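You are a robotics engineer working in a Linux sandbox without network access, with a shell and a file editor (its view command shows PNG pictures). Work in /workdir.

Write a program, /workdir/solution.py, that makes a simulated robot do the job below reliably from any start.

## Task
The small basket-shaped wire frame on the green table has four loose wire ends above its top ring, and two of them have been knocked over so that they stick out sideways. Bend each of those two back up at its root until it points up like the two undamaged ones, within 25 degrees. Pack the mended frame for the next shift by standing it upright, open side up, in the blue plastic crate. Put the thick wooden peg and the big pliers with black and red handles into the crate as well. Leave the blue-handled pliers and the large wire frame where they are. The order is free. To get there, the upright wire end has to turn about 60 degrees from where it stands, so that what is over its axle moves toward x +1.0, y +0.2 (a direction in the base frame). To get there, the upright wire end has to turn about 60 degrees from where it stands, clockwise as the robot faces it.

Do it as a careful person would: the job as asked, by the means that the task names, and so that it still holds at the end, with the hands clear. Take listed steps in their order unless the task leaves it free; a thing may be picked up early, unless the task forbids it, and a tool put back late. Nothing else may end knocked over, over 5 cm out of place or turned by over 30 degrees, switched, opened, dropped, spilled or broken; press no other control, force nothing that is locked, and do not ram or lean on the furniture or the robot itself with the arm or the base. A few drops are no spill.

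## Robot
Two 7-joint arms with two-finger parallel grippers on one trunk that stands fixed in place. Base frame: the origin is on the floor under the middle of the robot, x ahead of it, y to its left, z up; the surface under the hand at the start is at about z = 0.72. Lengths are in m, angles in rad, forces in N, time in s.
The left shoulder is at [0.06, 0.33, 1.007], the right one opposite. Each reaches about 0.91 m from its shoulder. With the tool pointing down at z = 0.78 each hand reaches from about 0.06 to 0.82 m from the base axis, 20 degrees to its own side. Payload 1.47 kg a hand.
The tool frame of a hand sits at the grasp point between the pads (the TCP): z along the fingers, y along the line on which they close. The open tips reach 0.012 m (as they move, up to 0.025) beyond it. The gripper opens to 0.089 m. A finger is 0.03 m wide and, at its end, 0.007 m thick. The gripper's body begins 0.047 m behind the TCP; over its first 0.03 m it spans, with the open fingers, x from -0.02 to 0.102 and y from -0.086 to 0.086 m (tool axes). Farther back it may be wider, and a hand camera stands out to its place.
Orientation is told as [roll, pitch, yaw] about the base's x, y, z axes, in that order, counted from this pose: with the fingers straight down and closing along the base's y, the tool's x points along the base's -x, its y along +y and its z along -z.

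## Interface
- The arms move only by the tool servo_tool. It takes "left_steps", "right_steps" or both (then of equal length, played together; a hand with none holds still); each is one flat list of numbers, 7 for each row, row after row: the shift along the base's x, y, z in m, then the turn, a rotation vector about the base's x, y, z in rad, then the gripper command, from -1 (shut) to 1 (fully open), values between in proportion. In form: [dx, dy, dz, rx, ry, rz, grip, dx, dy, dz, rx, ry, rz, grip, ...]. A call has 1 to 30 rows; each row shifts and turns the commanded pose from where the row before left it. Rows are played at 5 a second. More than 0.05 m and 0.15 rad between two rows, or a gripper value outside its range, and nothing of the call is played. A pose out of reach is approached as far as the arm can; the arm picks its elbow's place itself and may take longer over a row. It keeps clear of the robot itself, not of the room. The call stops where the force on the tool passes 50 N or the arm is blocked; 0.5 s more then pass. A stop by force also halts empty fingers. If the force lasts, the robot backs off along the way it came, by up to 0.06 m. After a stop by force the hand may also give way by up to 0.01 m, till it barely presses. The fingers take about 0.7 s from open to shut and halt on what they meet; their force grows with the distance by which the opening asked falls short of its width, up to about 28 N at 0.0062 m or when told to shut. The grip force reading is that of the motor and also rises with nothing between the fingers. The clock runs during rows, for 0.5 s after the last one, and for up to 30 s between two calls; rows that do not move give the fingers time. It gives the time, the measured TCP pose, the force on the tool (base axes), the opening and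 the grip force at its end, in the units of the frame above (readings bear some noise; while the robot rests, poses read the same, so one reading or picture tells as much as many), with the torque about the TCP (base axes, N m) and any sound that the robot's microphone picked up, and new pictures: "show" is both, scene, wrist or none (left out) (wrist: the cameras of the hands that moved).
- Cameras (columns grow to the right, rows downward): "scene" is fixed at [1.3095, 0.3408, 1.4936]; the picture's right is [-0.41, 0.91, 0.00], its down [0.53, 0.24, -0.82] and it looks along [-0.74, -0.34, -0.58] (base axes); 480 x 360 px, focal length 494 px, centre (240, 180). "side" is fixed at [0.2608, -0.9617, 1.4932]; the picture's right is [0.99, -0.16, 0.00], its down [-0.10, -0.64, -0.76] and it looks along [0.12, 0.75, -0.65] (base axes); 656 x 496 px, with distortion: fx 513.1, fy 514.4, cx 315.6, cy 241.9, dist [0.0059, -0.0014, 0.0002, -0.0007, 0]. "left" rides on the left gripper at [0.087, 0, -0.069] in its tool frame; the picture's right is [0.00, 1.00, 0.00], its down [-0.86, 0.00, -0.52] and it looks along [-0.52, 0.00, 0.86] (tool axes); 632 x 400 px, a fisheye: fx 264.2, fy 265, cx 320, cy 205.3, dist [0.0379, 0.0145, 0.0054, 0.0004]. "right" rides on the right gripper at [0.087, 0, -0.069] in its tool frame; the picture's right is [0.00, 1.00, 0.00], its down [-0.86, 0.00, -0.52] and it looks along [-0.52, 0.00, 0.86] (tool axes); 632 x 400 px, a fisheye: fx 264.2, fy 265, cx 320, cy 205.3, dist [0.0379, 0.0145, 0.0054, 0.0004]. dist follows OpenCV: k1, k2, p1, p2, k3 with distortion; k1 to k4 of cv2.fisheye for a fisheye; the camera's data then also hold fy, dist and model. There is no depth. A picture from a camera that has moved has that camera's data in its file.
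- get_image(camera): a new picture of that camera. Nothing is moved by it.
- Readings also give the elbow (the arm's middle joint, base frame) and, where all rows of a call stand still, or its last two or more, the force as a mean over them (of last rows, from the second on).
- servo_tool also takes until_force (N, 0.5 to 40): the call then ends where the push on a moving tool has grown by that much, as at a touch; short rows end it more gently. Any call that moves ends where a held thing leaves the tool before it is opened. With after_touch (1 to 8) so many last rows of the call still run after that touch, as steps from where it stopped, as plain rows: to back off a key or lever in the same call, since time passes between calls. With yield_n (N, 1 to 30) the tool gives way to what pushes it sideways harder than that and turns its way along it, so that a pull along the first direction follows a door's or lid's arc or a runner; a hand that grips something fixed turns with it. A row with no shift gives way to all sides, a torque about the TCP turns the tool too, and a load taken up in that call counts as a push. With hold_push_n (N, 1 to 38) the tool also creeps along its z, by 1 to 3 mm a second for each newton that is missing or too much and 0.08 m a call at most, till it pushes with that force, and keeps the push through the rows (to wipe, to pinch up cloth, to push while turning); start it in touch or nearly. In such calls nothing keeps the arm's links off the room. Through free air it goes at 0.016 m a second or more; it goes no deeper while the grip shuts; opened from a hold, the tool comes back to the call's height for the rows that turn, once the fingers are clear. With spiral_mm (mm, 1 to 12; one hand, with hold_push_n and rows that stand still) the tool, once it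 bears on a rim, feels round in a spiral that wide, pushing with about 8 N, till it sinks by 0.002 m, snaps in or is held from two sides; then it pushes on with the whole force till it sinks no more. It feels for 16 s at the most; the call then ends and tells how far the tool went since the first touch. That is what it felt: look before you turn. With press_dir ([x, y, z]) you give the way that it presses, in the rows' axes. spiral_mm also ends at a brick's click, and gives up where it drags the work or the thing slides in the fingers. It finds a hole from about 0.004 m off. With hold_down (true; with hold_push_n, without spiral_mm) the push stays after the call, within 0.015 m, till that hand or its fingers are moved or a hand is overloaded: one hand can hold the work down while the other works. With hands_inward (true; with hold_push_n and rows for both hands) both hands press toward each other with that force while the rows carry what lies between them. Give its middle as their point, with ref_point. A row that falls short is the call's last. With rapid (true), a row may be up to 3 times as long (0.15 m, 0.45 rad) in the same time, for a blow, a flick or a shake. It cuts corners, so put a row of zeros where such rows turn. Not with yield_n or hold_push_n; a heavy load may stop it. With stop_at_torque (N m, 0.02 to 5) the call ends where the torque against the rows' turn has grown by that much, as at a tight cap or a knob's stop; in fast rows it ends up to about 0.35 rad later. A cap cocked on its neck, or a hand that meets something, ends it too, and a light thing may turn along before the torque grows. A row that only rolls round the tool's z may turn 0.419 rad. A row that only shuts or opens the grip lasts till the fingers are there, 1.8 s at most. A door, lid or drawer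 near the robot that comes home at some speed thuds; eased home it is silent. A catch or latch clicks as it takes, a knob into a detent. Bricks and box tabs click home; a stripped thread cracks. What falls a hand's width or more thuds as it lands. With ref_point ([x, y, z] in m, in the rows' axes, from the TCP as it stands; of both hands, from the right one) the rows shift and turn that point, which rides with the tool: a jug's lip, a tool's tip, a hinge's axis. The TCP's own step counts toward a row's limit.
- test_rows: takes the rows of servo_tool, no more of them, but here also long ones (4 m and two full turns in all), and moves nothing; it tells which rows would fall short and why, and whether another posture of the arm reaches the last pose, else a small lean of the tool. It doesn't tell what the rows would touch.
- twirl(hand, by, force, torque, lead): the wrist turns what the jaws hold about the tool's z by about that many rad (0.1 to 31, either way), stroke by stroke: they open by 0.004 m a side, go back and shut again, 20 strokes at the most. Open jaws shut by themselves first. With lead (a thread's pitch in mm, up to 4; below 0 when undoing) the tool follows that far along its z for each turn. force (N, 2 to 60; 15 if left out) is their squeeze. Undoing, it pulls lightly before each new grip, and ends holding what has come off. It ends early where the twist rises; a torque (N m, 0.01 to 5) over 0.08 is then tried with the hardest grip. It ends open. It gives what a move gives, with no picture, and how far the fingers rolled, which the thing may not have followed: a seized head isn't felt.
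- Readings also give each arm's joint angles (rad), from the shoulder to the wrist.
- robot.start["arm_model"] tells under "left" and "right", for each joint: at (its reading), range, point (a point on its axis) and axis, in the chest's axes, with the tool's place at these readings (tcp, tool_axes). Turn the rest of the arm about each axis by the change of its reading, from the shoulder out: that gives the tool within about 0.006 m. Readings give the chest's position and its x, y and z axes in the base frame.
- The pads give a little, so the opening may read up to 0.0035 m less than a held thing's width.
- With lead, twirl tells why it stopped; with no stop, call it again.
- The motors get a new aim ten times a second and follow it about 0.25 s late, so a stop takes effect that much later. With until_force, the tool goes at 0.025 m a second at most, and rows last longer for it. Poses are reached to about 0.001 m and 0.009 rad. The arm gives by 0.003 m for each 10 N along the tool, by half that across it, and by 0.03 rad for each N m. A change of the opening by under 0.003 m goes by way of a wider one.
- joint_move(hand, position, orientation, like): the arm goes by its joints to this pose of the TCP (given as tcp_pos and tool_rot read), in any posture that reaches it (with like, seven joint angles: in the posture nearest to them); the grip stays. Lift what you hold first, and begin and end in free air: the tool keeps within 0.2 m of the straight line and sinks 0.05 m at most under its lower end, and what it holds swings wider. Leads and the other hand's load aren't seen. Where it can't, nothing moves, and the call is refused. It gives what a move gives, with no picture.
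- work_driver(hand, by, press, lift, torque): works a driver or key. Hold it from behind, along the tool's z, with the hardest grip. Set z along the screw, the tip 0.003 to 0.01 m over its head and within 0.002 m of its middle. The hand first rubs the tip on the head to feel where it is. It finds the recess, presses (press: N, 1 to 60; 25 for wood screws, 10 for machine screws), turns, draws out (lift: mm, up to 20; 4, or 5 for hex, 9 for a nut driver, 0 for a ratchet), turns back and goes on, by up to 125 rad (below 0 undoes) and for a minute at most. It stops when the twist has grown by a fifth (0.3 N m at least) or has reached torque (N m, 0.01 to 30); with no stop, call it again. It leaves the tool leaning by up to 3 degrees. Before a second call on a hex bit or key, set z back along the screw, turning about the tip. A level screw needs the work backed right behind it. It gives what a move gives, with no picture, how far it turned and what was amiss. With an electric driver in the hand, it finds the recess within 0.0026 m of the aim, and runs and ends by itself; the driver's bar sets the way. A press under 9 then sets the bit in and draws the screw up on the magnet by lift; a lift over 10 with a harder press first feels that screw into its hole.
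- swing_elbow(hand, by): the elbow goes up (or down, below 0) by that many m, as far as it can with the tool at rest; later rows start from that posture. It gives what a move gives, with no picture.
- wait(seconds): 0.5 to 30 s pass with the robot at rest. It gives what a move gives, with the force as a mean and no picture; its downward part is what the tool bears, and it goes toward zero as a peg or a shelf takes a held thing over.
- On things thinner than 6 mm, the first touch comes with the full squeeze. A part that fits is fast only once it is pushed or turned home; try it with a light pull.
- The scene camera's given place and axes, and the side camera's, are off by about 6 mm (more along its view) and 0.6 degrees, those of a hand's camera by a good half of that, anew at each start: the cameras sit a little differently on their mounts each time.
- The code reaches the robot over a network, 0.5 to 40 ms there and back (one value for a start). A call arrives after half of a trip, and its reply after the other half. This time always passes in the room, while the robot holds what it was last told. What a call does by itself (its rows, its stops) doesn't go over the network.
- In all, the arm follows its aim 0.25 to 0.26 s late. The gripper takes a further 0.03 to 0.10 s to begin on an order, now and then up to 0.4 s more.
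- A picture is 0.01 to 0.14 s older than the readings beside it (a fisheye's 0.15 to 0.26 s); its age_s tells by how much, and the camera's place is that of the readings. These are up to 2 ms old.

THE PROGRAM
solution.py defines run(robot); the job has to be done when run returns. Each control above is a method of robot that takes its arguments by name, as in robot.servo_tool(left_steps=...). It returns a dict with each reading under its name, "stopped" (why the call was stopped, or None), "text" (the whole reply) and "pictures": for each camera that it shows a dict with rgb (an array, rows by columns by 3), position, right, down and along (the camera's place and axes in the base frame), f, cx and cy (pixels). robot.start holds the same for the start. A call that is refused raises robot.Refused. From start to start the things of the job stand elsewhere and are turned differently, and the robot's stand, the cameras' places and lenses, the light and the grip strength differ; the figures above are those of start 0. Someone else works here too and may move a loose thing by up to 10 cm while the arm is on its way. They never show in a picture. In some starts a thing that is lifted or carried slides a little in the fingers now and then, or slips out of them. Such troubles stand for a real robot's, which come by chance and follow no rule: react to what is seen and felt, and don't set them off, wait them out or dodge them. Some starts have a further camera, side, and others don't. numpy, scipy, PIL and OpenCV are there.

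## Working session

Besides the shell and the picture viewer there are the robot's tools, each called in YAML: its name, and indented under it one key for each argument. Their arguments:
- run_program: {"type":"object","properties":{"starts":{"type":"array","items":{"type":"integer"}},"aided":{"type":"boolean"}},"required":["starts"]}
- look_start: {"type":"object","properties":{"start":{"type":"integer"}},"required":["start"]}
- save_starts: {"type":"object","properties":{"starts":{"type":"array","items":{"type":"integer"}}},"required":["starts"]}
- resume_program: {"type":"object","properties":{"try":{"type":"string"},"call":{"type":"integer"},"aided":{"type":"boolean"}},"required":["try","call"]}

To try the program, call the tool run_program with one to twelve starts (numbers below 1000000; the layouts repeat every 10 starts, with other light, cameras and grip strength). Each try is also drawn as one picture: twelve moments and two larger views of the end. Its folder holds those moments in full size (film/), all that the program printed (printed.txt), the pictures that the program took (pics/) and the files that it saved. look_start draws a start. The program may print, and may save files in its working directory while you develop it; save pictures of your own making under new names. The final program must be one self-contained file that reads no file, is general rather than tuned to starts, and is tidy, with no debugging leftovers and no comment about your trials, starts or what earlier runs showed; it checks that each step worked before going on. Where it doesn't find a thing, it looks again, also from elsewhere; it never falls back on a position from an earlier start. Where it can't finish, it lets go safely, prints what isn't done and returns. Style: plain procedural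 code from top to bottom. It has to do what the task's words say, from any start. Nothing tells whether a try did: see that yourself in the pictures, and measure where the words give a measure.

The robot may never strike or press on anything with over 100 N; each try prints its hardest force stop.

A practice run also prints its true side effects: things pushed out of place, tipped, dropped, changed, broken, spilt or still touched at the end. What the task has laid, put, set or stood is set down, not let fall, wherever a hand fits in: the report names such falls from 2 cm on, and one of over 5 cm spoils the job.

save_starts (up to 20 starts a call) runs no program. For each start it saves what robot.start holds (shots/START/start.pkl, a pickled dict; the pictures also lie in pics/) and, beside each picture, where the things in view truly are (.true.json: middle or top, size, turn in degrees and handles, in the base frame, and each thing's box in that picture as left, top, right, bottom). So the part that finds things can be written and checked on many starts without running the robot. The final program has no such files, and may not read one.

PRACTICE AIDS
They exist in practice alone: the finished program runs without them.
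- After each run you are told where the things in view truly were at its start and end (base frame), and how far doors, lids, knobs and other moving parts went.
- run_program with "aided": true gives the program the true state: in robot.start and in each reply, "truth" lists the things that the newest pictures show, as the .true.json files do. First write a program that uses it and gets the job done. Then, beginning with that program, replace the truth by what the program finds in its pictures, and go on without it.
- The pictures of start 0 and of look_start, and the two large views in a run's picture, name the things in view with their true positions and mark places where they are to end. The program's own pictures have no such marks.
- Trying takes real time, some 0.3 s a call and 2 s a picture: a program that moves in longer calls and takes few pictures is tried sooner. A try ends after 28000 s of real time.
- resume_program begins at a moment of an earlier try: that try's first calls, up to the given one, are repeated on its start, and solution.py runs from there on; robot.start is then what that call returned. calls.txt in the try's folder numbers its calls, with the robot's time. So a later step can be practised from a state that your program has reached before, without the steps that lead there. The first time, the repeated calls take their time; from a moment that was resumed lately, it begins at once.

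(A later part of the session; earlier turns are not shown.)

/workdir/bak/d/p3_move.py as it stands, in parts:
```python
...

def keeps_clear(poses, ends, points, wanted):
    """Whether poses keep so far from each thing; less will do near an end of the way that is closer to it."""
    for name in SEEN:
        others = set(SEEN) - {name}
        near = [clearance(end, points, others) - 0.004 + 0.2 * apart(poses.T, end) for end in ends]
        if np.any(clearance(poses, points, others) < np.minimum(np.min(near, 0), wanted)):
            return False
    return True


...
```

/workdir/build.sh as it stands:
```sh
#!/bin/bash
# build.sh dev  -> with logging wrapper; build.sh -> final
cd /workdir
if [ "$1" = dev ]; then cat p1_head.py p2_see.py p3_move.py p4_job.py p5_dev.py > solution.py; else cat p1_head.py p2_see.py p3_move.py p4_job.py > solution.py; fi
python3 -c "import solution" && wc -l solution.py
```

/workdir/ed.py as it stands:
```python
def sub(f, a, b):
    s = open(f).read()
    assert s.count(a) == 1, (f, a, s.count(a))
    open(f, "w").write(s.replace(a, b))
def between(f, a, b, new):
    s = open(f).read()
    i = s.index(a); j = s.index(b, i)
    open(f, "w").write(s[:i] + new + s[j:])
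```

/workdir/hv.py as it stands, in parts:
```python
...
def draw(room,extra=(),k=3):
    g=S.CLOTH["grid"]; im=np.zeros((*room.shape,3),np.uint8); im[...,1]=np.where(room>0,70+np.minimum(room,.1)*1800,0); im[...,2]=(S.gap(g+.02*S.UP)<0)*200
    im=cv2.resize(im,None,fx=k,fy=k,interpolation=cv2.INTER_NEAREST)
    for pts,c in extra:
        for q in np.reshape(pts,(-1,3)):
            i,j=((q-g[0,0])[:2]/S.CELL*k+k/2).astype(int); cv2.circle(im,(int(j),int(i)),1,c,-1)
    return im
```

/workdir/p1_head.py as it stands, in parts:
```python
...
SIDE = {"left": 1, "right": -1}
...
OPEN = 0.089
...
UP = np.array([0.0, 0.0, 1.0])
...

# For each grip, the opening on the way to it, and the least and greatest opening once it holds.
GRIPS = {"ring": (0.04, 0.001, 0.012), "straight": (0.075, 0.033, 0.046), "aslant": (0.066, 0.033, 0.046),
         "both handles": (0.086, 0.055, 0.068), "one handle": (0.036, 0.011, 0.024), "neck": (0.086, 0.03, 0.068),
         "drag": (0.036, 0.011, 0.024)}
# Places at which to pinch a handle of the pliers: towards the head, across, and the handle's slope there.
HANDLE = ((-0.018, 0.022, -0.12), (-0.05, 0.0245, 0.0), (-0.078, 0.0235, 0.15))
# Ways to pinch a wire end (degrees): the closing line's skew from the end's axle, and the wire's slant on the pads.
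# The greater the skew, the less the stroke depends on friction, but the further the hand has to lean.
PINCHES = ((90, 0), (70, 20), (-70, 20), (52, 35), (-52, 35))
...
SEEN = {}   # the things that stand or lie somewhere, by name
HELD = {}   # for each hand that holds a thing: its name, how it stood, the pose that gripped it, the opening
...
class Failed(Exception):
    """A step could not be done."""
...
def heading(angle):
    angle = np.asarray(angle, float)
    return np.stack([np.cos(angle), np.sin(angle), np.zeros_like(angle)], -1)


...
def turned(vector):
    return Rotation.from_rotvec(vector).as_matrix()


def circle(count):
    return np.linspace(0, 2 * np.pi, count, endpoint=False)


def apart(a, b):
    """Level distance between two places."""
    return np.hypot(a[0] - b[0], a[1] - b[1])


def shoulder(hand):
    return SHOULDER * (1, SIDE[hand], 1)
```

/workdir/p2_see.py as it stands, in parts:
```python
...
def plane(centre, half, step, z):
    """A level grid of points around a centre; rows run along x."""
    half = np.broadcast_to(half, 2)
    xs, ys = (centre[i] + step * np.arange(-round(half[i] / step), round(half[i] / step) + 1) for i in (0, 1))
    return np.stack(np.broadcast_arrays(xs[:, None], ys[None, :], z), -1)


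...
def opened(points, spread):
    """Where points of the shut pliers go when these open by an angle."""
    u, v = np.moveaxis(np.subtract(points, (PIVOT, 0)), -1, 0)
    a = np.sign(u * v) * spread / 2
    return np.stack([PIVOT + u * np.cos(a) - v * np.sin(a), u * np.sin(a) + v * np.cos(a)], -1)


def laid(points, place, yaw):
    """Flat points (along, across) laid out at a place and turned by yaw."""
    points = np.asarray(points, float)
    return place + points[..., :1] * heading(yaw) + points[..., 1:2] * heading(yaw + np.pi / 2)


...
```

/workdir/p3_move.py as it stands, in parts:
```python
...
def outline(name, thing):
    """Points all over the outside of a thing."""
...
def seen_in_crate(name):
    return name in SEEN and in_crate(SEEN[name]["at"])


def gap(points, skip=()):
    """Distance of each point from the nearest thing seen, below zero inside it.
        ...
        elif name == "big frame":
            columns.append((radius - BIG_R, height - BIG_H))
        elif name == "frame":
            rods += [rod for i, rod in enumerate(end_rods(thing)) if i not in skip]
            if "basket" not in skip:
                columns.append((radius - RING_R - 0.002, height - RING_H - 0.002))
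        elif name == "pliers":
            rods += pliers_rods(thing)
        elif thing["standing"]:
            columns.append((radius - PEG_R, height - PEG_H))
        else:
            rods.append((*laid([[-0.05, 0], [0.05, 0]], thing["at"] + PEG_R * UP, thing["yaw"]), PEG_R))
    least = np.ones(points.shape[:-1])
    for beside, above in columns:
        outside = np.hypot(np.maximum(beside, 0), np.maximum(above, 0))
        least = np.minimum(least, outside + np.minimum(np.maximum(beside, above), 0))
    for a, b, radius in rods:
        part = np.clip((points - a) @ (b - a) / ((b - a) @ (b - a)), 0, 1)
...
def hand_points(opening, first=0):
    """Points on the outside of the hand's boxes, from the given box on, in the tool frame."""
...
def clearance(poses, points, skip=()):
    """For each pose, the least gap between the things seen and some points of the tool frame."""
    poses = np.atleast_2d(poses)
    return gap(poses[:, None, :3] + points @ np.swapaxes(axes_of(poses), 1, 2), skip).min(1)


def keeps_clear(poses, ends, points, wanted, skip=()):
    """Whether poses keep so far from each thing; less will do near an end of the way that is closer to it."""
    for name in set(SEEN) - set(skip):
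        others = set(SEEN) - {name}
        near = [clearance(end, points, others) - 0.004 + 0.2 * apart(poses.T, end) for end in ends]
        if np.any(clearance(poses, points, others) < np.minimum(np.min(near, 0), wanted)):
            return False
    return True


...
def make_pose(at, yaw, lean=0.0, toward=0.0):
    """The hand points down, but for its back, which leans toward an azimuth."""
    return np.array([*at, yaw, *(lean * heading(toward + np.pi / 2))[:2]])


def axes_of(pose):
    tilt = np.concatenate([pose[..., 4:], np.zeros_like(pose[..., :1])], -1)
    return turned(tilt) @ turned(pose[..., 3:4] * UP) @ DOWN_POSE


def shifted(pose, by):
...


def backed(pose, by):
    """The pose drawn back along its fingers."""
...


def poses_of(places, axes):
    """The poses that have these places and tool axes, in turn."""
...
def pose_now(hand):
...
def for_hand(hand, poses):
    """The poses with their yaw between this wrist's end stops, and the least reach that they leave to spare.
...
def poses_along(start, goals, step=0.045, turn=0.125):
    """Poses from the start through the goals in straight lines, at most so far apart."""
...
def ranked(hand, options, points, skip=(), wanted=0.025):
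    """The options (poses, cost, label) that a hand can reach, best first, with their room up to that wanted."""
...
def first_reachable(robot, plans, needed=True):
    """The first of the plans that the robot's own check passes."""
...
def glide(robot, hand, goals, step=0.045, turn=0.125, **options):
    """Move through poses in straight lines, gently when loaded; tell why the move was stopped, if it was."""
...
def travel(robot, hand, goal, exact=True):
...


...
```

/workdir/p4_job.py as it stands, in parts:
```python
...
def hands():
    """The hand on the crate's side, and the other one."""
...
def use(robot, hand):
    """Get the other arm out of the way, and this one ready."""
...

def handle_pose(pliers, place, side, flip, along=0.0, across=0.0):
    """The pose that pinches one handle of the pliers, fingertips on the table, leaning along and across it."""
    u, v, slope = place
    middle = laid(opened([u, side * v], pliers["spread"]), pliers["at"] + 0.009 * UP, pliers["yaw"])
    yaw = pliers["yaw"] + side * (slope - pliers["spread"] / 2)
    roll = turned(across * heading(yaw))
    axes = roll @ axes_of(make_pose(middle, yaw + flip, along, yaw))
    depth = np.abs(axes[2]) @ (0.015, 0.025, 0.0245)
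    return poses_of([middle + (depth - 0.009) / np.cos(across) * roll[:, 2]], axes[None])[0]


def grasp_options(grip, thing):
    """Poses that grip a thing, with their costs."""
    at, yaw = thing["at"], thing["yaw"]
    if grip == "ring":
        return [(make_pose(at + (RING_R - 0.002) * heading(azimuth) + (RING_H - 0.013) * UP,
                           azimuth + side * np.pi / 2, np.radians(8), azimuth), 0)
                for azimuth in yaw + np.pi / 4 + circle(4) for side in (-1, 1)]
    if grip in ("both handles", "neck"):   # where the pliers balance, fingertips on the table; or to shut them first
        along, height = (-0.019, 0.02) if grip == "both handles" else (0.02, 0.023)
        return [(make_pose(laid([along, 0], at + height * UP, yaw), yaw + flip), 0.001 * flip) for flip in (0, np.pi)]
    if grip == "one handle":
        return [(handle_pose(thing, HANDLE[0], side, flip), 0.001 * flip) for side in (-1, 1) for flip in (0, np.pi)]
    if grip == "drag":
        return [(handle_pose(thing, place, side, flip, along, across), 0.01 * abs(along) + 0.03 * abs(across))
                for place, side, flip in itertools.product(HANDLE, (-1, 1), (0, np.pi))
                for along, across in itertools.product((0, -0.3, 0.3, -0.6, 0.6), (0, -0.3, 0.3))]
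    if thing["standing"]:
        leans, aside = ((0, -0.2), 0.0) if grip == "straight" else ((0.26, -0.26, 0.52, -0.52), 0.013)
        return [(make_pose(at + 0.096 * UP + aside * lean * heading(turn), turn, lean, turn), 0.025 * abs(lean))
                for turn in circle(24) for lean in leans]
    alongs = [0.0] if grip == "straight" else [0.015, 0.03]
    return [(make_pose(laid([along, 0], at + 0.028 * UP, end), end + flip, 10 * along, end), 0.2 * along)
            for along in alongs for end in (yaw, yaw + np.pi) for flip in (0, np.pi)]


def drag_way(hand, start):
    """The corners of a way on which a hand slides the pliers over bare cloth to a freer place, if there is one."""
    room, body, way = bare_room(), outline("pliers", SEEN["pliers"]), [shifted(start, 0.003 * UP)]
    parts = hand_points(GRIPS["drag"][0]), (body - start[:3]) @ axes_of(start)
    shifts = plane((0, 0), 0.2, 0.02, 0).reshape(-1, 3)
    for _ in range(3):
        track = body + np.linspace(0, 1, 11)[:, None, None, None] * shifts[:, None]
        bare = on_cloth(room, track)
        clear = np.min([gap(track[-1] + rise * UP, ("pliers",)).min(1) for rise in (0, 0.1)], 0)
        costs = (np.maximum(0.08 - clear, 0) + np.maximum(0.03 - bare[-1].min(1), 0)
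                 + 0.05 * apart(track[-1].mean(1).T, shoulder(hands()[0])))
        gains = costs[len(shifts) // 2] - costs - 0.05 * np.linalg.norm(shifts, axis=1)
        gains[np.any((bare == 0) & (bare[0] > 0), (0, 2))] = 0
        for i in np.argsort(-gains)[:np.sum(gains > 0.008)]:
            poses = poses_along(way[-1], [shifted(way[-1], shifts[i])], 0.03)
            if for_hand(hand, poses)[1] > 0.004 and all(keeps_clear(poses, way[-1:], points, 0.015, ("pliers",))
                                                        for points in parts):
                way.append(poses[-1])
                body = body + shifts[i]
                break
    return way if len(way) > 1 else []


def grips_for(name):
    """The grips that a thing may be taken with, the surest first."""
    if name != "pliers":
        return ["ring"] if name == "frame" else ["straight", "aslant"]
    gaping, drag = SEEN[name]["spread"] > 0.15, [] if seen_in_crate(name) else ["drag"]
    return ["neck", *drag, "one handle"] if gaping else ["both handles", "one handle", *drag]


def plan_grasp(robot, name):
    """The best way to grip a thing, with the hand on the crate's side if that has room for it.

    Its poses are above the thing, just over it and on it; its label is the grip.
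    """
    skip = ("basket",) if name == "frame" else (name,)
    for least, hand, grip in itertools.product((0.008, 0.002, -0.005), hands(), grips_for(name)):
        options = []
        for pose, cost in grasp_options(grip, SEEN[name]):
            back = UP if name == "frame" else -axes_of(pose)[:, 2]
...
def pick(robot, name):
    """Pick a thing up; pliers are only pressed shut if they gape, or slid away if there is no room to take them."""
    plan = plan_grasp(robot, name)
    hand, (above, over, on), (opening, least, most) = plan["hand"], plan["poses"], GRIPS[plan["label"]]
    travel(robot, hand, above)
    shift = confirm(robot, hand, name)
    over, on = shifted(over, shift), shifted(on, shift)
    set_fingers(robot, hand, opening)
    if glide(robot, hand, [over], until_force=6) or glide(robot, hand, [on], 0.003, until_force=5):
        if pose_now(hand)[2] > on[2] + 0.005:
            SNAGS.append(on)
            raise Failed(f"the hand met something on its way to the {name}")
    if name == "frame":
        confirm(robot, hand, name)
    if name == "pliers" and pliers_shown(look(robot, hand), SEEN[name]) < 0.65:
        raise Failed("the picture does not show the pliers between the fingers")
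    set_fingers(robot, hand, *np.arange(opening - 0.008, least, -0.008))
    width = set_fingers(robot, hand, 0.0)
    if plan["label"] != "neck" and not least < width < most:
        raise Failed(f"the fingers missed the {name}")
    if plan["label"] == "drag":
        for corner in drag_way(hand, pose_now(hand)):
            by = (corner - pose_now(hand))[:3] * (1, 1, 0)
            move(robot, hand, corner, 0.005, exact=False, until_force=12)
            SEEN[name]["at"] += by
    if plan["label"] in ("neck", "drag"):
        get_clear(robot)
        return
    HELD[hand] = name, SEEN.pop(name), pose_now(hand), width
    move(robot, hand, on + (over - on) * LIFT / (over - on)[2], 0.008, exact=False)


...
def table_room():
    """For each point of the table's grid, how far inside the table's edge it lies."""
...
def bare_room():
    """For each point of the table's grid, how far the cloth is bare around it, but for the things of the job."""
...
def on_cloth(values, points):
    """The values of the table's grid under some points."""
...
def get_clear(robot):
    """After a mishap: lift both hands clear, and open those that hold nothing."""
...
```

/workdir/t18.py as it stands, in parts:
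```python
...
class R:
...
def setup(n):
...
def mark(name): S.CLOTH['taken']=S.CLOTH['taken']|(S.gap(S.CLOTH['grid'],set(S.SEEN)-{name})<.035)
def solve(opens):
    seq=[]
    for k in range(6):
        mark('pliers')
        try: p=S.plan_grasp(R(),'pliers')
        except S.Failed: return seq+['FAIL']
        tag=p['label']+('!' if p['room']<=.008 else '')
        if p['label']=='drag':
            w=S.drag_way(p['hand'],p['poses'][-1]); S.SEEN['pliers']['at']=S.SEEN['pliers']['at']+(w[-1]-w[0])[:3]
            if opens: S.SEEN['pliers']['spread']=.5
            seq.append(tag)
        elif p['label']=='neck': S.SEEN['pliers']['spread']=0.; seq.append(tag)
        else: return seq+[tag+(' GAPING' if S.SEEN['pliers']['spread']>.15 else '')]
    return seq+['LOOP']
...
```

```bash
cd /workdir && cat > t20.py <<'E'
from t18 import *
C=eval(sys.argv[1]); ims=[]
for n,xy,yaw,sp in C:
    setup(n); th=S.SEEN['pliers']={'at':np.array([*xy,T]),'yaw':np.radians(yaw),'spread':np.radians(sp)}
    ex=[]; log=[]; mark('pliers'); im0=S.bare_room(); start=dict(th)
    for k in range(4):
        mark('pliers')
        try: p=S.plan_grasp(R(),'pliers')
        except S.Failed: log.append('FAIL'); break
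        log.append((p['label'],round(p['room']*1000)))
        if 'drag' not in p['label']: break
        w=S.drag_way(p['hand'],p['poses'][-1]); th['at']=th['at']+(w[-1]-w[0])[:3]; th['spread']=.5
        ex+=[(S.poses_along(w[0],w[1:],.004)[:,:3],(255,255,255)),(S.outline('pliers',th),(255,255,0))]
    print(n,xy,log); S.SEEN['pliers']=start
    ims.append(draw(im0,ex,3)[:330,:480])
ims+=[ims[0]*0]*(-len(ims)%3)
cv2.imwrite('v/m.png',np.vstack([np.hstack(ims[i:i+3]) for i in range(0,len(ims),3)]))
E
python3 t20.py "[(103,[0.353,-0.519],-12,0),(104,[0.317,-0.518],-129,0),(106,[0.374,-0.377],-40,25),(104,[0.234,-0.421],-65,0),(107,[.337,-.489],-106,30),(100,[.348,-.486],-131,20),(100,[.438,-.52],-98,28),(109,[.335,-.53],76,25),(107,[.363,-.6],333,31)]"
```

```text
103 [0.353, -0.519] ['FAIL']
104 [0.317, -0.518] [('drag', -4), ('neck', 15)]
106 [0.374, -0.377] ['FAIL']
104 [0.234, -0.421] ['FAIL']
107 [0.337, -0.489] [('drag', 25), ('one handle', 25)]
100 [0.348, -0.486] [('drag', 25), ('drag', 25), ('neck', 25)]
100 [0.438, -0.52] [('drag', 25), ('drag', 20), ('drag', 25), ('one handle', 25)]
109 [0.335, -0.53] [('one handle', 25)]
107 [0.363, -0.6] [('drag', 25), ('neck', 25)]
```

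View /workdir/v/m.png

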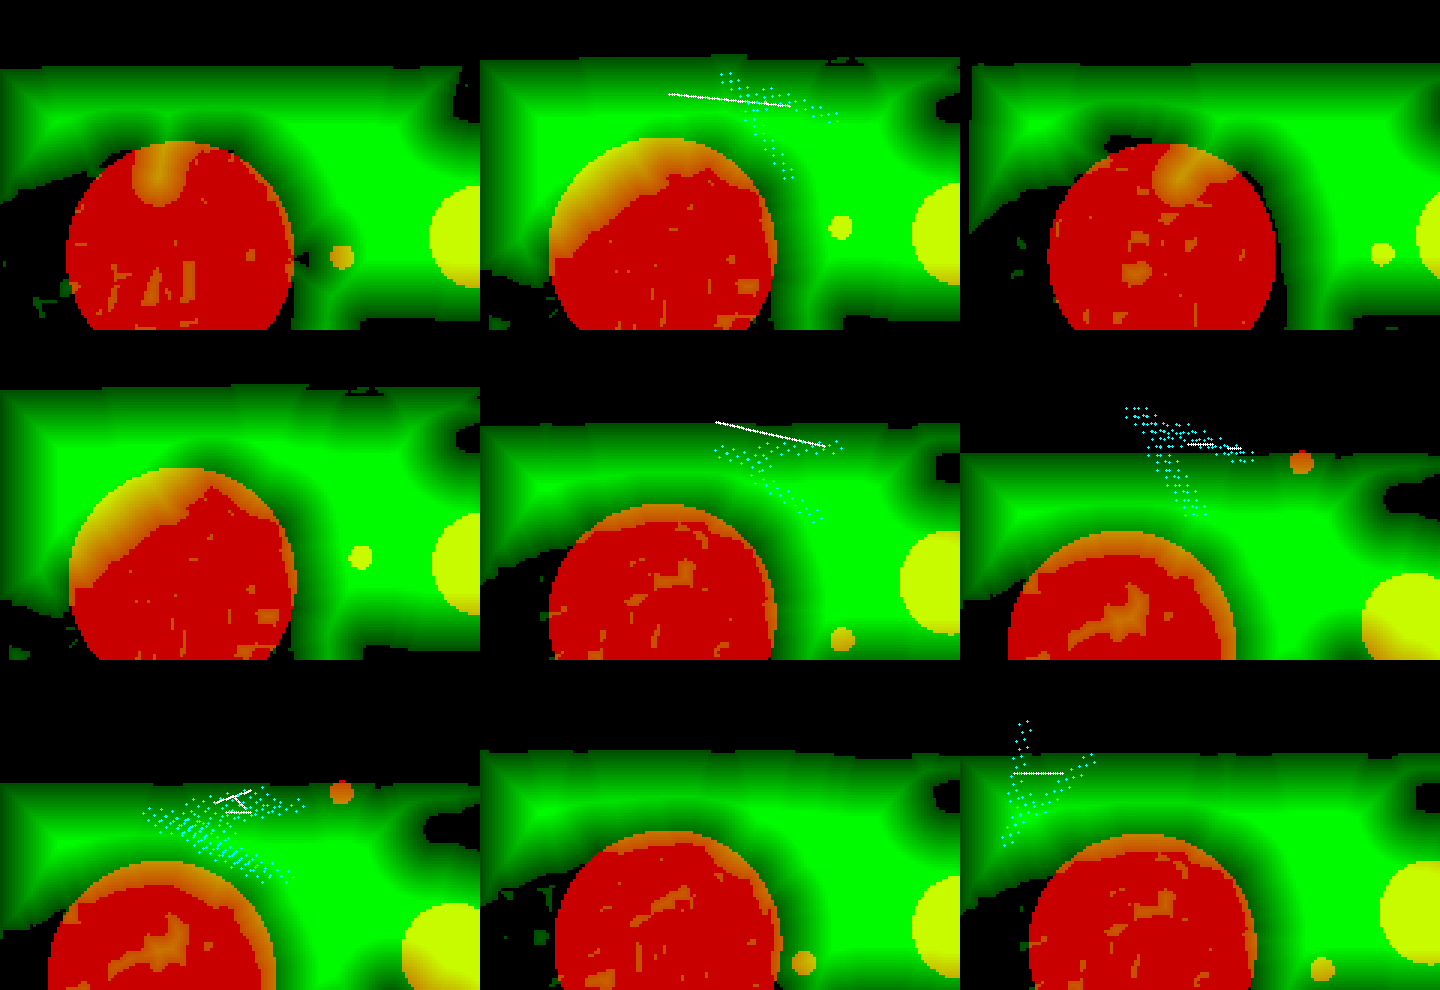

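```bash
cd /workdir && python3 - <<'E'
from ed import sub, between
between('p1_head.py', '# For each grip, the opening', '# Ways to pinch a wire end', '''# For each grip, the opening on the way to it, and the least and greatest opening once it holds.
GRIPS = {"ring": (0.04, 0.001, 0.012), "straight": (0.075, 0.033, 0.046), "aslant": (0.066, 0.033, 0.046),
         "both handles": (0.086, 0.055, 0.068), "one handle": (0.036, 0.011, 0.024), "neck": (0.086, 0.03, 0.068),
         "drag handle": (0.036, 0.011, 0.024), "drag head": (0.05, 0.015, 0.04)}
DRAGS = ("drag handle", "drag head")
# Places at which to pinch the pliers: towards the head, across, and the slope of the part there.
HANDLE, HEAD = ((-0.018, 0.022, -0.12), (-0.05, 0.0245, 0.0), (-0.078, 0.0235, 0.15)), (0.075, 0.0, 0.0)
''')
between('p4_job.py', 'def handle_pose(', 'def grasp_options(', '''def pliers_pinch(pliers, place, side, flip, along=0.0, across=0.0):
    """The pose that pinches a part of the pliers with the fingertips on the table, leaning along and across it."""
    u, v, slope = place
    middle = laid(opened([u, side * v], pliers["spread"]), pliers["at"] + 0.009 * UP, pliers["yaw"])
    yaw = pliers["yaw"] + side * (slope - pliers["spread"] / 2)
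    roll = turned(across * heading(yaw))
    axes = roll @ axes_of(make_pose(middle, yaw + flip, along, yaw))
    depth = np.abs(axes[2]) @ (0.015, 0.025, 0.0245)
    return poses_of([middle + (depth - 0.009) / np.cos(across) * roll[:, 2]], axes[None])[0]


''')
between('p4_job.py', '    if grip == "one handle":', '    if thing["standing"]:\n        leans', '''    if grip == "one handle":
        return [(pliers_pinch(thing, HANDLE[0], side, flip), 0.001 * flip) for side in (-1, 1) for flip in (0, np.pi)]
    if grip in DRAGS:
        parts = [(HEAD, 0, 0)] if grip == "drag head" else itertools.product(HANDLE, (-1, 1), (0, -0.3, 0.3))
        return [(pliers_pinch(thing, place, side, flip, along, across), 0.01 * abs(along) + 0.03 * abs(across))
                for (place, side, across), flip, along in itertools.product(parts, (0, np.pi), 0.3 * np.arange(-2, 3))]
''')
between('p4_job.py', 'def drag_way(hand, start):', '    travel(robot, hand, above)\n    shift = confirm', '''def drag_way(hand, start):
    """Poses by which a hand slides the pliers over the table to a freer place; none if it gets to no such place."""
    shifts = plane((0, 0), (0.2, 0.4), 0.02, 0)
    shape, home = shifts.shape[:2], (len(shifts) // 2, shifts.shape[1] // 2)
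    poses = shifted(start, 0.003 * UP) + np.pad(shifts, ((0, 0), (0, 0), (0, 3)))
    body = shifts[:, :, None] + outline("pliers", SEEN["pliers"])
    room = clearance(poses.reshape(-1, 6), hand_points(0.036), ("pliers",)).reshape(shape)
    spare = np.reshape([for_hand(hand, [pose, start])[1] for pose in poses.reshape(-1, 6)], shape)
    bare, inside, middle = on_cloth(bare_room(), body), table_room(), body.mean(2)
    bulge = gap(body, set(SEEN) - {"big frame"})   # the pliers fit a little way under it
    clutter = np.mean((bare == 0) & (on_cloth(inside, body) > 0.01) & (bulge > 0.02), 2)
    tolls = 0.1 * np.maximum(0.02 - room, 0) + 0.2 * clutter
    for have, wanted in ((room, 0.015), (spare, 0.006), (on_cloth(inside, middle), 0.035), (bulge.min(2), -0.02),
                         (gap(body, ("pliers", "big frame")).min(2), 0.03)):
        tolls[have < min(have[home], wanted) - 0.002] = 1
    steps, effort = 0.05 * np.linalg.norm(plane((0, 0), 0.02, 0.02, 0), axis=-1), np.ones(shape)
    effort[home] = 0
    for _ in range(40):
        effort = np.minimum(effort, ndimage.grey_erosion(effort, structure=-steps, mode="nearest") + tolls)
    clear = np.min([gap(body + rise * UP, ("pliers",)).min(2) for rise in (0, 0.1)], 0)
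    middle = np.moveaxis(middle, -1, 0)
    costs = (effort + np.maximum(0.08 - clear, 0) + np.maximum(0.03 - bare.min(2), 0)
             + np.maximum(0.28 - apart(middle, shoulder(hand)), 0) + 0.05 * apart(middle, shoulder(hands()[0])))
    (i, j), way = np.unravel_index(costs.argmin(), shape), []
    while effort[i, j] > 0 and costs.min() < costs[home] - 0.008:
        way.insert(0, poses[i, j])
        back = np.argmin(np.pad(effort, 1, constant_values=1)[i:i + 3, j:j + 3] + steps + np.diag([0, 1, 0]))
        i, j = i + back // 3 - 1, j + back % 3 - 1
    return way


def grasp_choices(name):
    """The room asked for, the hand and the grip, in the order of liking."""
    if name != "pliers":
        return itertools.product((0.008, 0.002, -0.005), hands(), ["ring"] if name == "frame" else ["straight", "aslant"])
    drags = () if seen_in_crate(name) else DRAGS
    grips = ["neck", *drags, "one handle"] if SEEN[name]["spread"] > 0.15 else ["both handles", "one handle", *drags]
    # The large frame is rounder than it is taken to be, so a hand may feel its way in closer to it.
    return [*itertools.product((0.008, 0.002, -0.005), hands(), grips),
            *itertools.product((-0.018, -0.035), hands(), drags)]


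def plan_grasp(robot, name):
    """The best way to grip a thing, with the hand on the crate's side if that has room for it.

    Its poses are above the thing, just over it and on it; its label is the grip.
    """
    skip = ("basket",) if name == "frame" else (name,)
    for least, hand, grip in grasp_choices(name):
        options, points = [], hand_points(GRIPS[grip][0])
        for pose, cost in grasp_options(grip, SEEN[name]):
            back = UP if name == "frame" else -axes_of(pose)[:, 2]
            options.append(([shifted(pose, by * back) for by in (0.09, 0.03, 0.0)], cost, grip))
        plans = [plan for plan in ranked(hand, options, points, skip) if plan["room"] > least]
        if grip in DRAGS:
            plans = [plan for plan in plans if clearance(plan["poses"], points, (name, "big frame")).min() > -0.005]
            plans = list(itertools.islice((plan for plan in plans[:6] if drag_way(hand, plan["poses"][-1])), 2))
        if plans:
            use(robot, hand)
            plan = first_reachable(robot, plans, needed=False)
            if plan:
                above = plan["poses"][0]
                asides = [([shifted(above, 0.03 * heading(a))], 0.005, None) for a in circle(12)] + [([above], 0, None)]
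                plan["poses"][0] = ranked(hand, asides, hand_points(OPEN), skip, wanted=0.02)[0]["poses"][0]
                return plan
    raise Failed(f"neither hand gets at the {name}")


def pick(robot, name):
    """Pick a thing up; pliers are only pressed shut if they gape, or slid away if there is no room to take them."""
    plan = plan_grasp(robot, name)
    hand, (above, over, on), (opening, least, most) = plan["hand"], plan["poses"], GRIPS[plan["label"]]
''')
between('p4_job.py', '    if plan["label"] == "drag":\n        for corner', '    HELD[hand] = name', '''    if plan["label"] in DRAGS:
        glide(robot, hand, drag_way(hand, pose_now(hand)), 0.03, until_force=12)
        SEEN[name]["at"][:2] += (pose_now(hand) - on)[:2]
    if plan["label"] in ("neck", *DRAGS):
        get_clear(robot)
        return
''')
sub('p3_move.py', '''def keeps_clear(poses, ends, points, wanted, skip=()):''', '''def keeps_clear(poses, ends, points, wanted):''')
sub('p3_move.py', '''    for name in set(SEEN) - set(skip):
''', '''    for name in SEEN:
''')
s=open('t18.py').read().replace("if p['label']=='drag':","if 'drag' in p['label']:").replace("(w[-1]-w[0])[:3]","(w[-1]-p['poses'][-1])[:3]*(1,1,0)").replace("'!' if p['room']<=.008 else ''","'!!' if p['room']<=-.005 else '!' if p['room']<=.008 else ''"); open('t18.py','w').write(s)
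s=open('t20.py').read().replace("(w[-1]-w[0])[:3]","(w[-1]-p['poses'][-1])[:3]*(1,1,0)").replace("S.poses_along(w[0],w[1:],.004)","S.poses_along(p['poses'][-1],w,.004)"); open('t20.py','w').write(s)
E
./build.sh; time python3 t20.py "[(103,[0.353,-0.519],-12,0),(104,[0.317,-0.518],-129,0),(106,[0.374,-0.377],-40,25),(105,[.493,-.615],-68,0),(107,[.337,-.489],-106,30),(100,[.464,-.534],-48,4),(100,[.438,-.52],-98,28),(109,[.335,-.53],76,25),(107,[.363,-.6],333,31)]"
```

```text
1503 solution.py
103 [0.353, -0.519] [('drag handle', 25), ('neck', 25)]
104 [0.317, -0.518] [('drag handle', 12), ('drag handle', 25), ('neck', 25)]
106 [0.374, -0.377] [('drag handle', 25), ('neck', 25)]
105 [0.493, -0.615] [('drag handle', -14), ('neck', 20)]
107 [0.337, -0.489] [('drag handle', 25), ('one handle', 25)]
100 [0.464, -0.534] [('drag handle', 18), ('drag handle', 25), ('neck', 25)]
100 [0.438, -0.52] [('drag handle', 25), ('drag handle', 25), ('drag handle', 25), ('neck', 13)]
109 [0.335, -0.53] [('drag handle', 25), ('neck', 25)]
107 [0.363, -0.6] [('drag handle', 25), ('neck', 25)]
real	0m25.876s
user	0m24.389s
sys	0m1.620s
```

View /workdir/v/m.png

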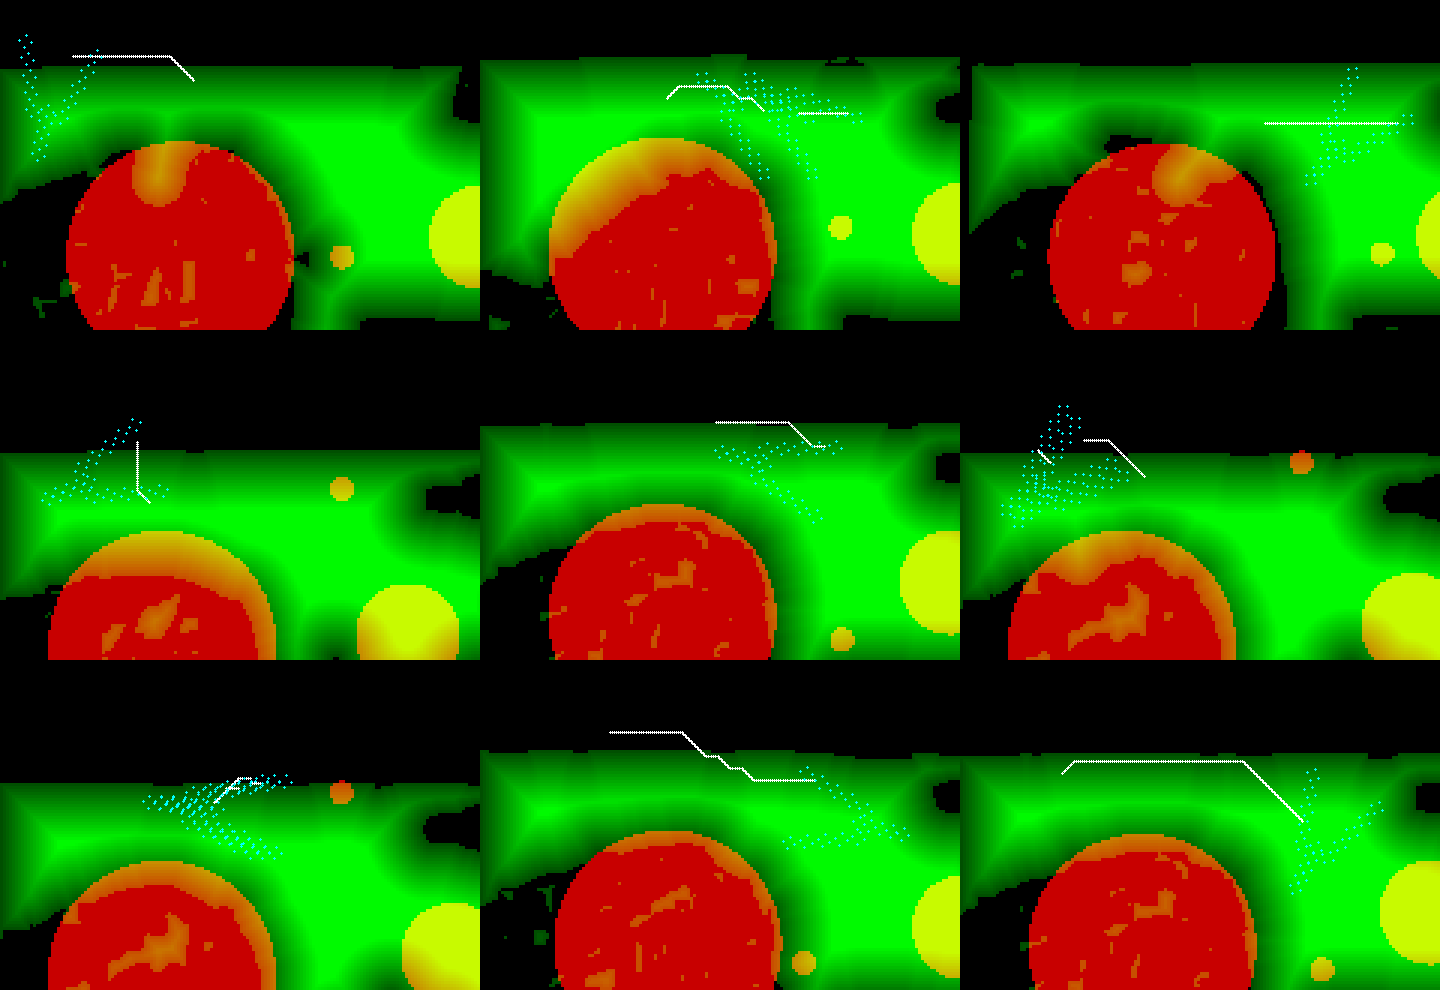

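```bash
cd /workdir && python3 - <<'E'
from ed import sub, between
between('p4_job.py', 'def drag_way(hand, start):', 'def grasp_choices(', '''def drag_tolls(hand, poses, start):
    """For poses that slide the pliers from a start: the cost of passing each (1: barred), and that of ending there."""
    body = (poses - start)[:, None, :3] + outline("pliers", SEEN["pliers"])
    middle, inside = body.mean(1), table_room()
    room = clearance(poses, hand_points(0.036), ("pliers",))
    spare = np.array([for_hand(hand, [pose, start])[1] for pose in poses])
    bulge = gap(body, set(SEEN) - {"big frame"})   # the pliers fit a little way under it
    others = gap(body, ("pliers", "big frame")).min(1)
    covered, edge = on_cloth(bare_room(), body) == 0, on_cloth(inside, middle)
    tolls = 0.1 * np.maximum(0.02 - room, 0) + 0.2 * np.mean(covered & (on_cloth(inside, body) > 0) & (bulge > 0.02), 1)
    for have, wanted in ((room, 0.015), (spare, 0.006), (edge, 0.035), (bulge.min(1), -0.02), (others, 0.03)):
        tolls[have < min(have[len(poses) // 2], wanted) - 0.002] = 1
    clear = np.min([gap(middle + rise * UP, ("pliers",)) for rise in (0, 0.1)], 0)
    lacks = 0.13 - clear, 0.07 - edge, 0.05 - others, 0.28 - apart(middle.T, shoulder(hand))
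    return tolls, np.maximum(lacks, 0).sum(0) + 0.05 * covered.mean(1) + 0.08 * apart(middle.T, shoulder(hands()[0]))


def drag_way(hand, start):
    """Poses by which a hand slides the pliers over the table to a freer place; none if it gets to no such place."""
    poses = shifted(start, 0.003 * UP) + np.pad(plane((0, 0), (0.2, 0.4), 0.02, 0), ((0, 0), (0, 0), (0, 3)))
    tolls, costs = np.reshape(drag_tolls(hand, poses.reshape(-1, 6), start), (2, *poses.shape[:2]))
    steps, effort = 0.05 * np.linalg.norm(plane((0, 0), 0.02, 0.02, 0), axis=-1), np.ones_like(tolls)
    effort.flat[effort.size // 2] = 0
    for _ in range(40):
        effort = np.minimum(effort, ndimage.grey_erosion(effort, structure=-steps, mode="nearest") + tolls)
    (i, j), way = np.unravel_index(np.argmin(costs + effort), effort.shape), []
    if costs[i, j] + effort[i, j] > costs.flat[costs.size // 2] - 0.008:
        return way
    while effort[i, j] > 0:
        way.insert(0, poses[i, j])
        back = np.argmin(np.pad(effort, 1, constant_values=1)[i:i + 3, j:j + 3] + steps + np.diag([0, 1, 0]))
        i, j = i + back // 3 - 1, j + back % 3 - 1
    return way


''')
E
./build.sh; OMP_NUM_THREADS=1 timeout 570 python3 t18.py 20 | tail -n +11
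```

```text
1507 solution.py
53 both handles
44 drag handle > neck > both handles
24 drag handle > both handles
19 neck > both handles
12 one handle
8 drag handle > drag handle > neck > both handles
7 drag head > neck > both handles
4 drag handle > drag handle > both handles
3 drag head!! > both handles
3 drag handle > one handle GAPING
3 drag head > both handles
2 drag handle > drag handle > drag handle > drag handle > one handle GAPING
2 drag head > drag handle > both handles
2 drag handle! > both handles
2 drag head! > neck > both handles
1 drag handle > drag handle > drag handle > neck > drag handle > one handle GAPING
1 drag handle > neck > drag handle > one handle GAPING
1 drag handle > drag handle > drag handle > both handles
1 drag handle > drag handle > drag handle > drag handle > neck > one handle
1 drag handle > neck > one handle
1 drag handle! > drag handle > drag handle > both handles
1 drag handle > drag handle > one handle GAPING
1 drag handle > one handle
1 drag handle > drag handle > drag handle > neck > both handles
1 drag handle!! > neck > both handles
1 drag handle! > neck > both handles
1 neck > drag handle > neck > both handles
((100, 1, [0.441, -0.407], -73, 0, 0.072), ['drag handle', 'drag handle', 'drag handle', 'neck', 'drag handle', 'one handle GAPING'], 10.6)
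((100, 3, [0.374, -0.392], -85, 0, 0.139), ['drag handle', 'neck', 'drag handle', 'one handle GAPING'], 8.2)
((100, 4, [0.476, -0.501], -88, 18, 0.009), ['drag handle', 'drag handle', 'drag handle', 'drag handle', 'one handle GAPING'], 7.7)
((100, 6, [0.438, -0.52], -98, 28, 0.044), ['drag handle', 'drag handle', 'drag handle', 'drag handle', 'one handle GAPING'], 9.5)
((100, 7, [0.372, -0.444], -110, 16, 0.123), ['drag handle', 'one handle GAPING'], 4.0)
((100, 13, [0.399, -0.518], -111, 10, 0.083), ['drag handle', 'one handle GAPING'], 4.5)
((100, 15, [0.375, -0.387], -115, 0, 0.14), ['drag handle', 'one handle GAPING'], 4.5)
((100, 19, [0.348, -0.486], -131, 6, 0.137), ['drag handle', 'drag handle', 'one handle GAPING'], 4.6)
max time 10.6
```

```bash
cd /workdir && cat > t21.py <<'E'
from t18 import *
n,xy,yaw,sp=eval(sys.argv[1])
setup(n); th=S.SEEN['pliers']={'at':np.array([*xy,T]),'yaw':np.radians(yaw),'spread':np.radians(sp)}
print(S.SEEN)
for g in ('both handles','neck','one handle'):
    for pose,c in S.grasp_options(g,th):
        ps,spare=S.for_hand('right',[S.backed(pose,b) for b in (.09,.03,0)])
        print(g,np.round(ps[-1],3),round(spare,3),{k:round(S.clearance(ps,S.hand_points(S.GRIPS[g][0]),set(S.SEEN)-{k}).min(),3) for k in S.SEEN if k!='pliers'})
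E
python3 t21.py "(100,[0.374,-0.392],-85,0)"
```

```text
{'crate': {'at': array([0.68324907, 0.26252904, 0.72      ]), 'yaw': np.float64(0.01368948425489247), 'score': np.float64(0.9740054463518008)}, 'frame': {'at': array([ 0.63939618, -0.04728082,  0.72      ]), 'foot': array([ 0.63939618, -0.04728082,  0.72367115]), 'score': np.float64(0.938395943110014), 'yaw': np.float64(0.22689280275926285), 'leans': array([ 0.0696171 ,  1.11511798,  1.12806185, -0.41887902]), 'sure': np.float64(0.0)}, 'peg': {'at': array([ 0.36912129, -0.23307229,  0.72      ]), 'yaw': 0.0, 'standing': True, 'score': np.float64(0.9454494567594915)}, 'big frame': {'at': array([ 0.67176044, -0.53236229,  0.72      ]), 'score': np.float64(0.6194071769714355)}, 'pliers': {'at': array([ 0.374, -0.392,  0.72 ]), 'yaw': np.float64(-1.4835298641951802), 'spread': np.float64(0.0)}}
both handles [ 0.372 -0.373  0.74  -1.484  0.     0.   ] 0.035 {'crate': np.float64(0.393), 'frame': np.float64(0.21), 'peg': np.float64(0.014), 'big frame': np.float64(0.069)}
both handles [ 0.372 -0.373  0.74  -4.625  0.     0.   ] 0.035 {'crate': np.float64(0.434), 'frame': np.float64(0.245), 'peg': np.float64(0.06), 'big frame': np.float64(0.069)}
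neck [ 0.376 -0.412  0.743 -1.484  0.     0.   ] 0.037 {'crate': np.float64(0.43), 'frame': np.float64(0.243), 'peg': np.float64(0.053), 'big frame': np.float64(0.046)}
neck [ 0.376 -0.412  0.743 -4.625  0.     0.   ] 0.037 {'crate': np.float64(0.472), 'frame': np.float64(0.281), 'peg': np.float64(0.099), 'big frame': np.float64(0.046)}
one handle [ 0.351 -0.376  0.744 -1.364  0.     0.   ] 0.035 {'crate': np.float64(0.408), 'frame': np.float64(0.231), 'peg': np.float64(0.024), 'big frame': np.float64(0.093)}
one handle [ 0.351 -0.376  0.744 -4.505  0.     0.   ] 0.035 {'crate': np.float64(0.437), 'frame': np.float64(0.252), 'peg': np.float64(0.061), 'big frame': np.float64(0.093)}
one handle [ 0.394 -0.372  0.744 -1.604  0.     0.   ] 0.039 {'crate': np.float64(0.385), 'frame': np.float64(0.195), 'peg': np.float64(0.015), 'big frame': np.float64(0.056)}
one handle [ 0.394 -0.372  0.744 -4.745  0.     0.   ] 0.039 {'crate': np.float64(0.43), 'frame': np.float64(0.238), 'peg': np.float64(0.059), 'big frame': np.float64(0.056)}
```

```bash
cd /workdir && python3 - <<'E'
from ed import sub, between
between('p4_job.py', 'def grasp_choices(', 'def plan_grasp(', '''def grasp_choices(name):
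    """The room asked for, the hand and the grip, in the order of liking."""
    thing, nearer = SEEN[name], sorted(SIDE, key=lambda hand: apart(SEEN[name]["at"], shoulder(hand)))
    drags = list(itertools.product(nearer, DRAGS)) if name == "pliers" and not seen_in_crate(name) else []
    if name != "pliers":
        takes = [*itertools.product(hands(), ["ring"] if name == "frame" else ["straight", "aslant"])]
    elif thing["spread"] > 0.15:
        takes = [*itertools.product(hands(), ["neck"]), *drags, *itertools.product(hands(), ["one handle"])]
    else:
        takes = [*itertools.product(hands(), ["both handles", "one handle"]), *drags]
    # The large frame is rounder than it is taken to be, so a hand may feel its way in closer to it.
    return [*itertools.product((0.008, 0.002, -0.005), takes), *itertools.product((-0.018, -0.035), drags)]


''')
sub('p4_job.py','for least, hand, grip in grasp_choices(name):','for least, (hand, grip) in grasp_choices(name):')
E
./build.sh; OMP_NUM_THREADS=1 timeout 570 python3 t18.py 30 | tail -n +11
```

```text
1510 solution.py
125 both handles
47 drag handle > neck > both handles
38 neck > both handles
27 drag handle > both handles
26 one handle
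10 drag head > neck > both handles
6 drag head > both handles
4 drag handle! > both handles
3 drag head!! > both handles
3 drag handle > drag handle > neck > both handles
2 drag head > one handle
2 drag handle > one handle
2 drag head! > neck > both handles
1 drag handle > drag handle > both handles
1 drag handle!! > neck > both handles
1 drag handle! > neck > both handles
1 neck > one handle
1 neck > drag handle > neck > both handles
max time 2.7
```

```bash
cd /workdir; sed -n 70,95p runs/043_start105/calls.txt | tr '\n' ';'; ./build.sh dev; cat p5_dev.py | head -60; cat lg.sh
```

```text
70 127.0 s servo_tool;71 128.7 s servo_tool;72 130.2 s servo_tool;73 131.2 s wait;74 131.2 s get_image;75 133.3 s servo_tool;76 136.4 s servo_tool;77 139.1 s servo_tool;78 140.1 s wait;79 140.1 s get_image;80 142.9 s servo_tool;81 144.2 s servo_tool;82 144.4 s test_rows;83 145.4 s servo_tool;84 151.5 s servo_tool;85 153.4 s servo_tool;86 154.1 s servo_tool;87 155.1 s wait;88 155.1 s get_image;89 156.9 s test_rows;90 157.8 s servo_tool;91 158.9 s servo_tool;92 159.6 s servo_tool;93 160.6 s wait;94 160.6 s get_image;95 162.6 s test_rows;1595 solution.py


# ---- development only
import pickle, time
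LOG = []
CAP = 1100
TRUE = {}
NAMES = {"frame": "small started wire frame", "peg": "thick wooden mandrel", "pliers": "combination pliers", "crate": "plastic crate", "big frame": "large wire frame"}
def log(*a):
    LOG.append(f"[{NOW.get('time', 0):.0f}] " + " ".join(str(np.round(x, 3)) if isinstance(x, (float, np.ndarray)) else str(x) for x in a))
class Spy:
    def __init__(self, robot): self.r = robot; self.n = 0; self.pics = []; self.joints = []
    def __getattr__(self, k):
        f = getattr(self.r, k)
        if k in ("start", "Refused"): return f
        def call(**kw):
            if NOW.get("time", 0) - self.r.start["time"] > CAP: raise SystemExit("time cap")
            r = f(**kw); self.n += 1
            for t in r.get("truth", []): TRUE[t["name"]] = dict(t, n=self.n)
            if r.get("stopped") and k != "servo_tool": log("  call", self.n, k, r["stopped"])
            elif r.get("stopped"): log("  call", self.n, r["stopped"][:85], r.get([y for y in kw if "steps" in y][0][:-6] + "_tcp_pos"), {x: r.get(x) for x in r if "force" in x and x[0] == [y for y in kw if "steps" in y][0][0]})
            if k == "servo_tool" and any("sound" in x for x in r): log("  sound", [r[x] for x in r if "sound" in x])
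            if k == "test_rows" and any("short" in x for x in r): log("  test", r["text"][:200].replace("\n", " "))
            if "left_elbow" in r: self.joints.append((self.n, k, {x: r[x] for x in r if any(y in x for y in ("elbow", "joint angles", "tcp_pos", "tool_rot", "width", "ft_force", "moment"))}))
            if k == "joint_move": log("  joint_move", r[kw["hand"] + "_joint angles"], "from", NOW[kw["hand"] + "_joint angles"], NOW[kw["hand"] + "_elbow"])
            if k == "get_image":
                h = kw["camera"]; p = dict(r["pictures"][h]); p["truth"] = r.get("truth"); p["n"] = self.n; p["hand"] = h
                p["rgb"] = cv2.imencode(".png", p["rgb"])[1]
                if h in SIDE:
                    q = pose_now(h); p["pose"] = (q[:3], axes_of(q), NOW[h + "_grip_width"])
                p["seen"] = pickle.loads(pickle.dumps(SEEN)); p["held"] = pickle.loads(pickle.dumps(HELD)); self.pics.append(p)
            return r
        return call
def show(name):
    t = SEEN.get(name)
    if not t: return f"{name}: none"
    s = f"{name} {np.round(t['at'], 3)} yaw {np.degrees(t.get('yaw', 0)):.0f} sc {t['score']:.2f}"
    if name == "frame": s += f" leans {np.round(np.degrees(t['leans'])).astype(int)} sure {t['sure']:.2f}"
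    if name == "pliers": s += f" spread {np.degrees(t['spread']):.0f}"
    if name == "peg": s += " standing" if t["standing"] else " lying"
    T = TRUE.get(NAMES[name])
    if T: s += f" | true {T['centre']} yaw {T.get('yaw')} tilt {T.get('tilt')}"
    return s
def traced(fname, after):
    f = globals()[fname]
    def g(*a, **k):
        t = time.process_time()
        try: r = f(*a, **k)
        except Failed as e:
            log(fname, "FAILED", e); raise
        try: log(f"#{SPY[0].n}", fname, after(r, *a, **k), f"({time.process_time() - t:.1f}s)")
        except Exception as e: log(fname, "log error", repr(e))
        return r
    globals()[fname] = g
SPY = []
def hs(h): return f"{h} w {NOW[h+'_grip_width']} gf {NOW[h+'_grip_force']} F {NOW[h+'_ft_force']} M {NOW[h+'_moment']}"
traced("survey", lambda r, robot: "; ".join(show(n) for n in NAMES))
traced("locate", lambda r, robot, name, *a: show(name))
traced("locate_crate", lambda r, robot: show("crate"))
traced("first_reachable", lambda r, robot, plans, **k: r and f"{r['hand']} {np.round(r['poses'][-1], 2)} room {r['room']:.3f} spare {r['spare']:.3f} merit {r['merit']:.3f} of {len(plans)}")
#!/bin/bash
# lg.sh RUN [extra exclude regex]
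grep -v -E "fit_rings|first_reachable|set_fingers|survey frame|joint_move|find_crate .* [0-9.]+  \(${2:+|$2}" /workdir/runs/$1/log.txt | sed -e 's/ ([0-9.]*s)$//' -e 's/stopped in row//' -e 's/the force on the tool//' -e 's/changed by as much as was asked;*/touch/' -e "s/'[a-z]*_ft_force'/F/" -e "s/, '[a-z]*_grip_force'/ g/" -e 's/ 0.72 \]/]/' -e 's/  */ /g' -e 's/np.float64//g' -e 's/ tilt 0$//' | cut -c1-${W:-170}
```

resume_program:
  try: "043_start105"
  call: 93

```text
start 105: the program ran to its end; ended at 598 s after 277 calls; force stops 0; side effects: none; picture: runs/044_start105/film.png
truly, at the start (base frame, m): small started wire frame middle [0.66, -0.125, 0.77], turned 164.0 degrees; crate top [0.711, 0.233, 0.733], turned 173.0 degrees; thick wooden mandrel middle [0.415, -0.231, 0.78], turned -4.0 degrees; combination pliers middle [0.394, -0.612, 0.728], turned -94.0 degrees; small blue pliers middle [0.419, 0.0, 0.727], turned -85.0 degrees; pliers handle middle [0.443, 0.012, 0.726], turned to 6.0 degrees (shut 0.0, open 32.0); raised wire end tip middle [0.614, -0.493, 0.987], turned to -0.0 degrees (shut 0.0, open 178.0); raised wire end middle middle [0.595, -0.508, 0.977], turned to 0.0 degrees (shut 0.0, open 178.0); short cut length of wire middle [0.404, 0.31, 0.721]
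truly, at the end (base frame, m): small started wire frame middle [0.779, 0.214, 0.784], turned -153.0 degrees; crate top [0.711, 0.233, 0.733], turned 173.0 degrees; thick wooden mandrel middle [0.586, 0.289, 0.794], turned 139.0 degrees; combination pliers middle [0.481, -0.618, 0.728], turned -68.0 degrees; raised wire end middle [0.58, -0.517, 0.966], turned to -0.0 degrees (shut 0.0, open 178.0); raised wire end middle middle [0.595, -0.508, 0.977], turned to 0.0 degrees (shut 0.0, open 178.0); raised wire end tip middle [0.614, -0.493, 0.987], turned to -0.0 degrees (shut 0.0, open 178.0); steel parts dish middle [0.43, 0.68, 0.741], turned 180.0 degrees; pliers handle middle [0.499, -0.596, 0.728], turned to -0.0 degrees (shut 0.0, open 32.0)
truly, parts that move: pliers handle turns from 0 (shut) to 32 (open) degrees: 6 at the start, -0 to 6 on the way, -0 at the end; raised wire end tip turns from 0 (shut) to 178 (open) degrees: -0 at the start, -0 to -0 on the way, -0 at the end; raised wire end middle turns from 0 (shut) to 178 (open) degrees: 0 at the start, 0 to 0 on the way, 0 at the end; pliers handle turns from 0 (shut) to 32 (open) degrees: 1 at the start, 1 to 1 on the way, 1 at the end; pliers handle turns from 0 (shut) to 32 (open) degrees: 6 at the start, 6 to 6 on the way, 6 at the end; short hooked wire end middle turns from 0 (shut) to 178 (open) degrees: 0 at the start, 0 to 0 on the way, 0 at the end; long hooked wire end tip turns from 0 (shut) to 178 (open) degrees: 0 at the start, 0 to 0 on the way, 0 at the end; pliers handle turns from 0 (shut) to 32 (open) degrees: -0 at the start, -0 to -0 on the way, -0 at the end
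Trouble: neither hand gets at the pliers
Trouble: neither hand gets at the pliers
Trouble: neither hand gets at the pliers
Trouble: neither hand gets at the pliers
Trouble: neither hand gets at the pliers
Trouble: neither hand gets at the pliers
Trouble: neither hand gets at the pliers
Trouble: neither hand gets at the pliers
Trouble: neither hand gets at the pliers
Trouble: neither hand gets at the pliers
Trouble: neither hand gets at the pliers
Trouble: neither hand gets at the pliers
Trouble: neither hand gets at the pliers
Trouble: neither hand gets at the pliers
Trouble: neither hand gets at the pliers
Trouble: neither hand gets at the pliers
Not done: packing the pliers
```

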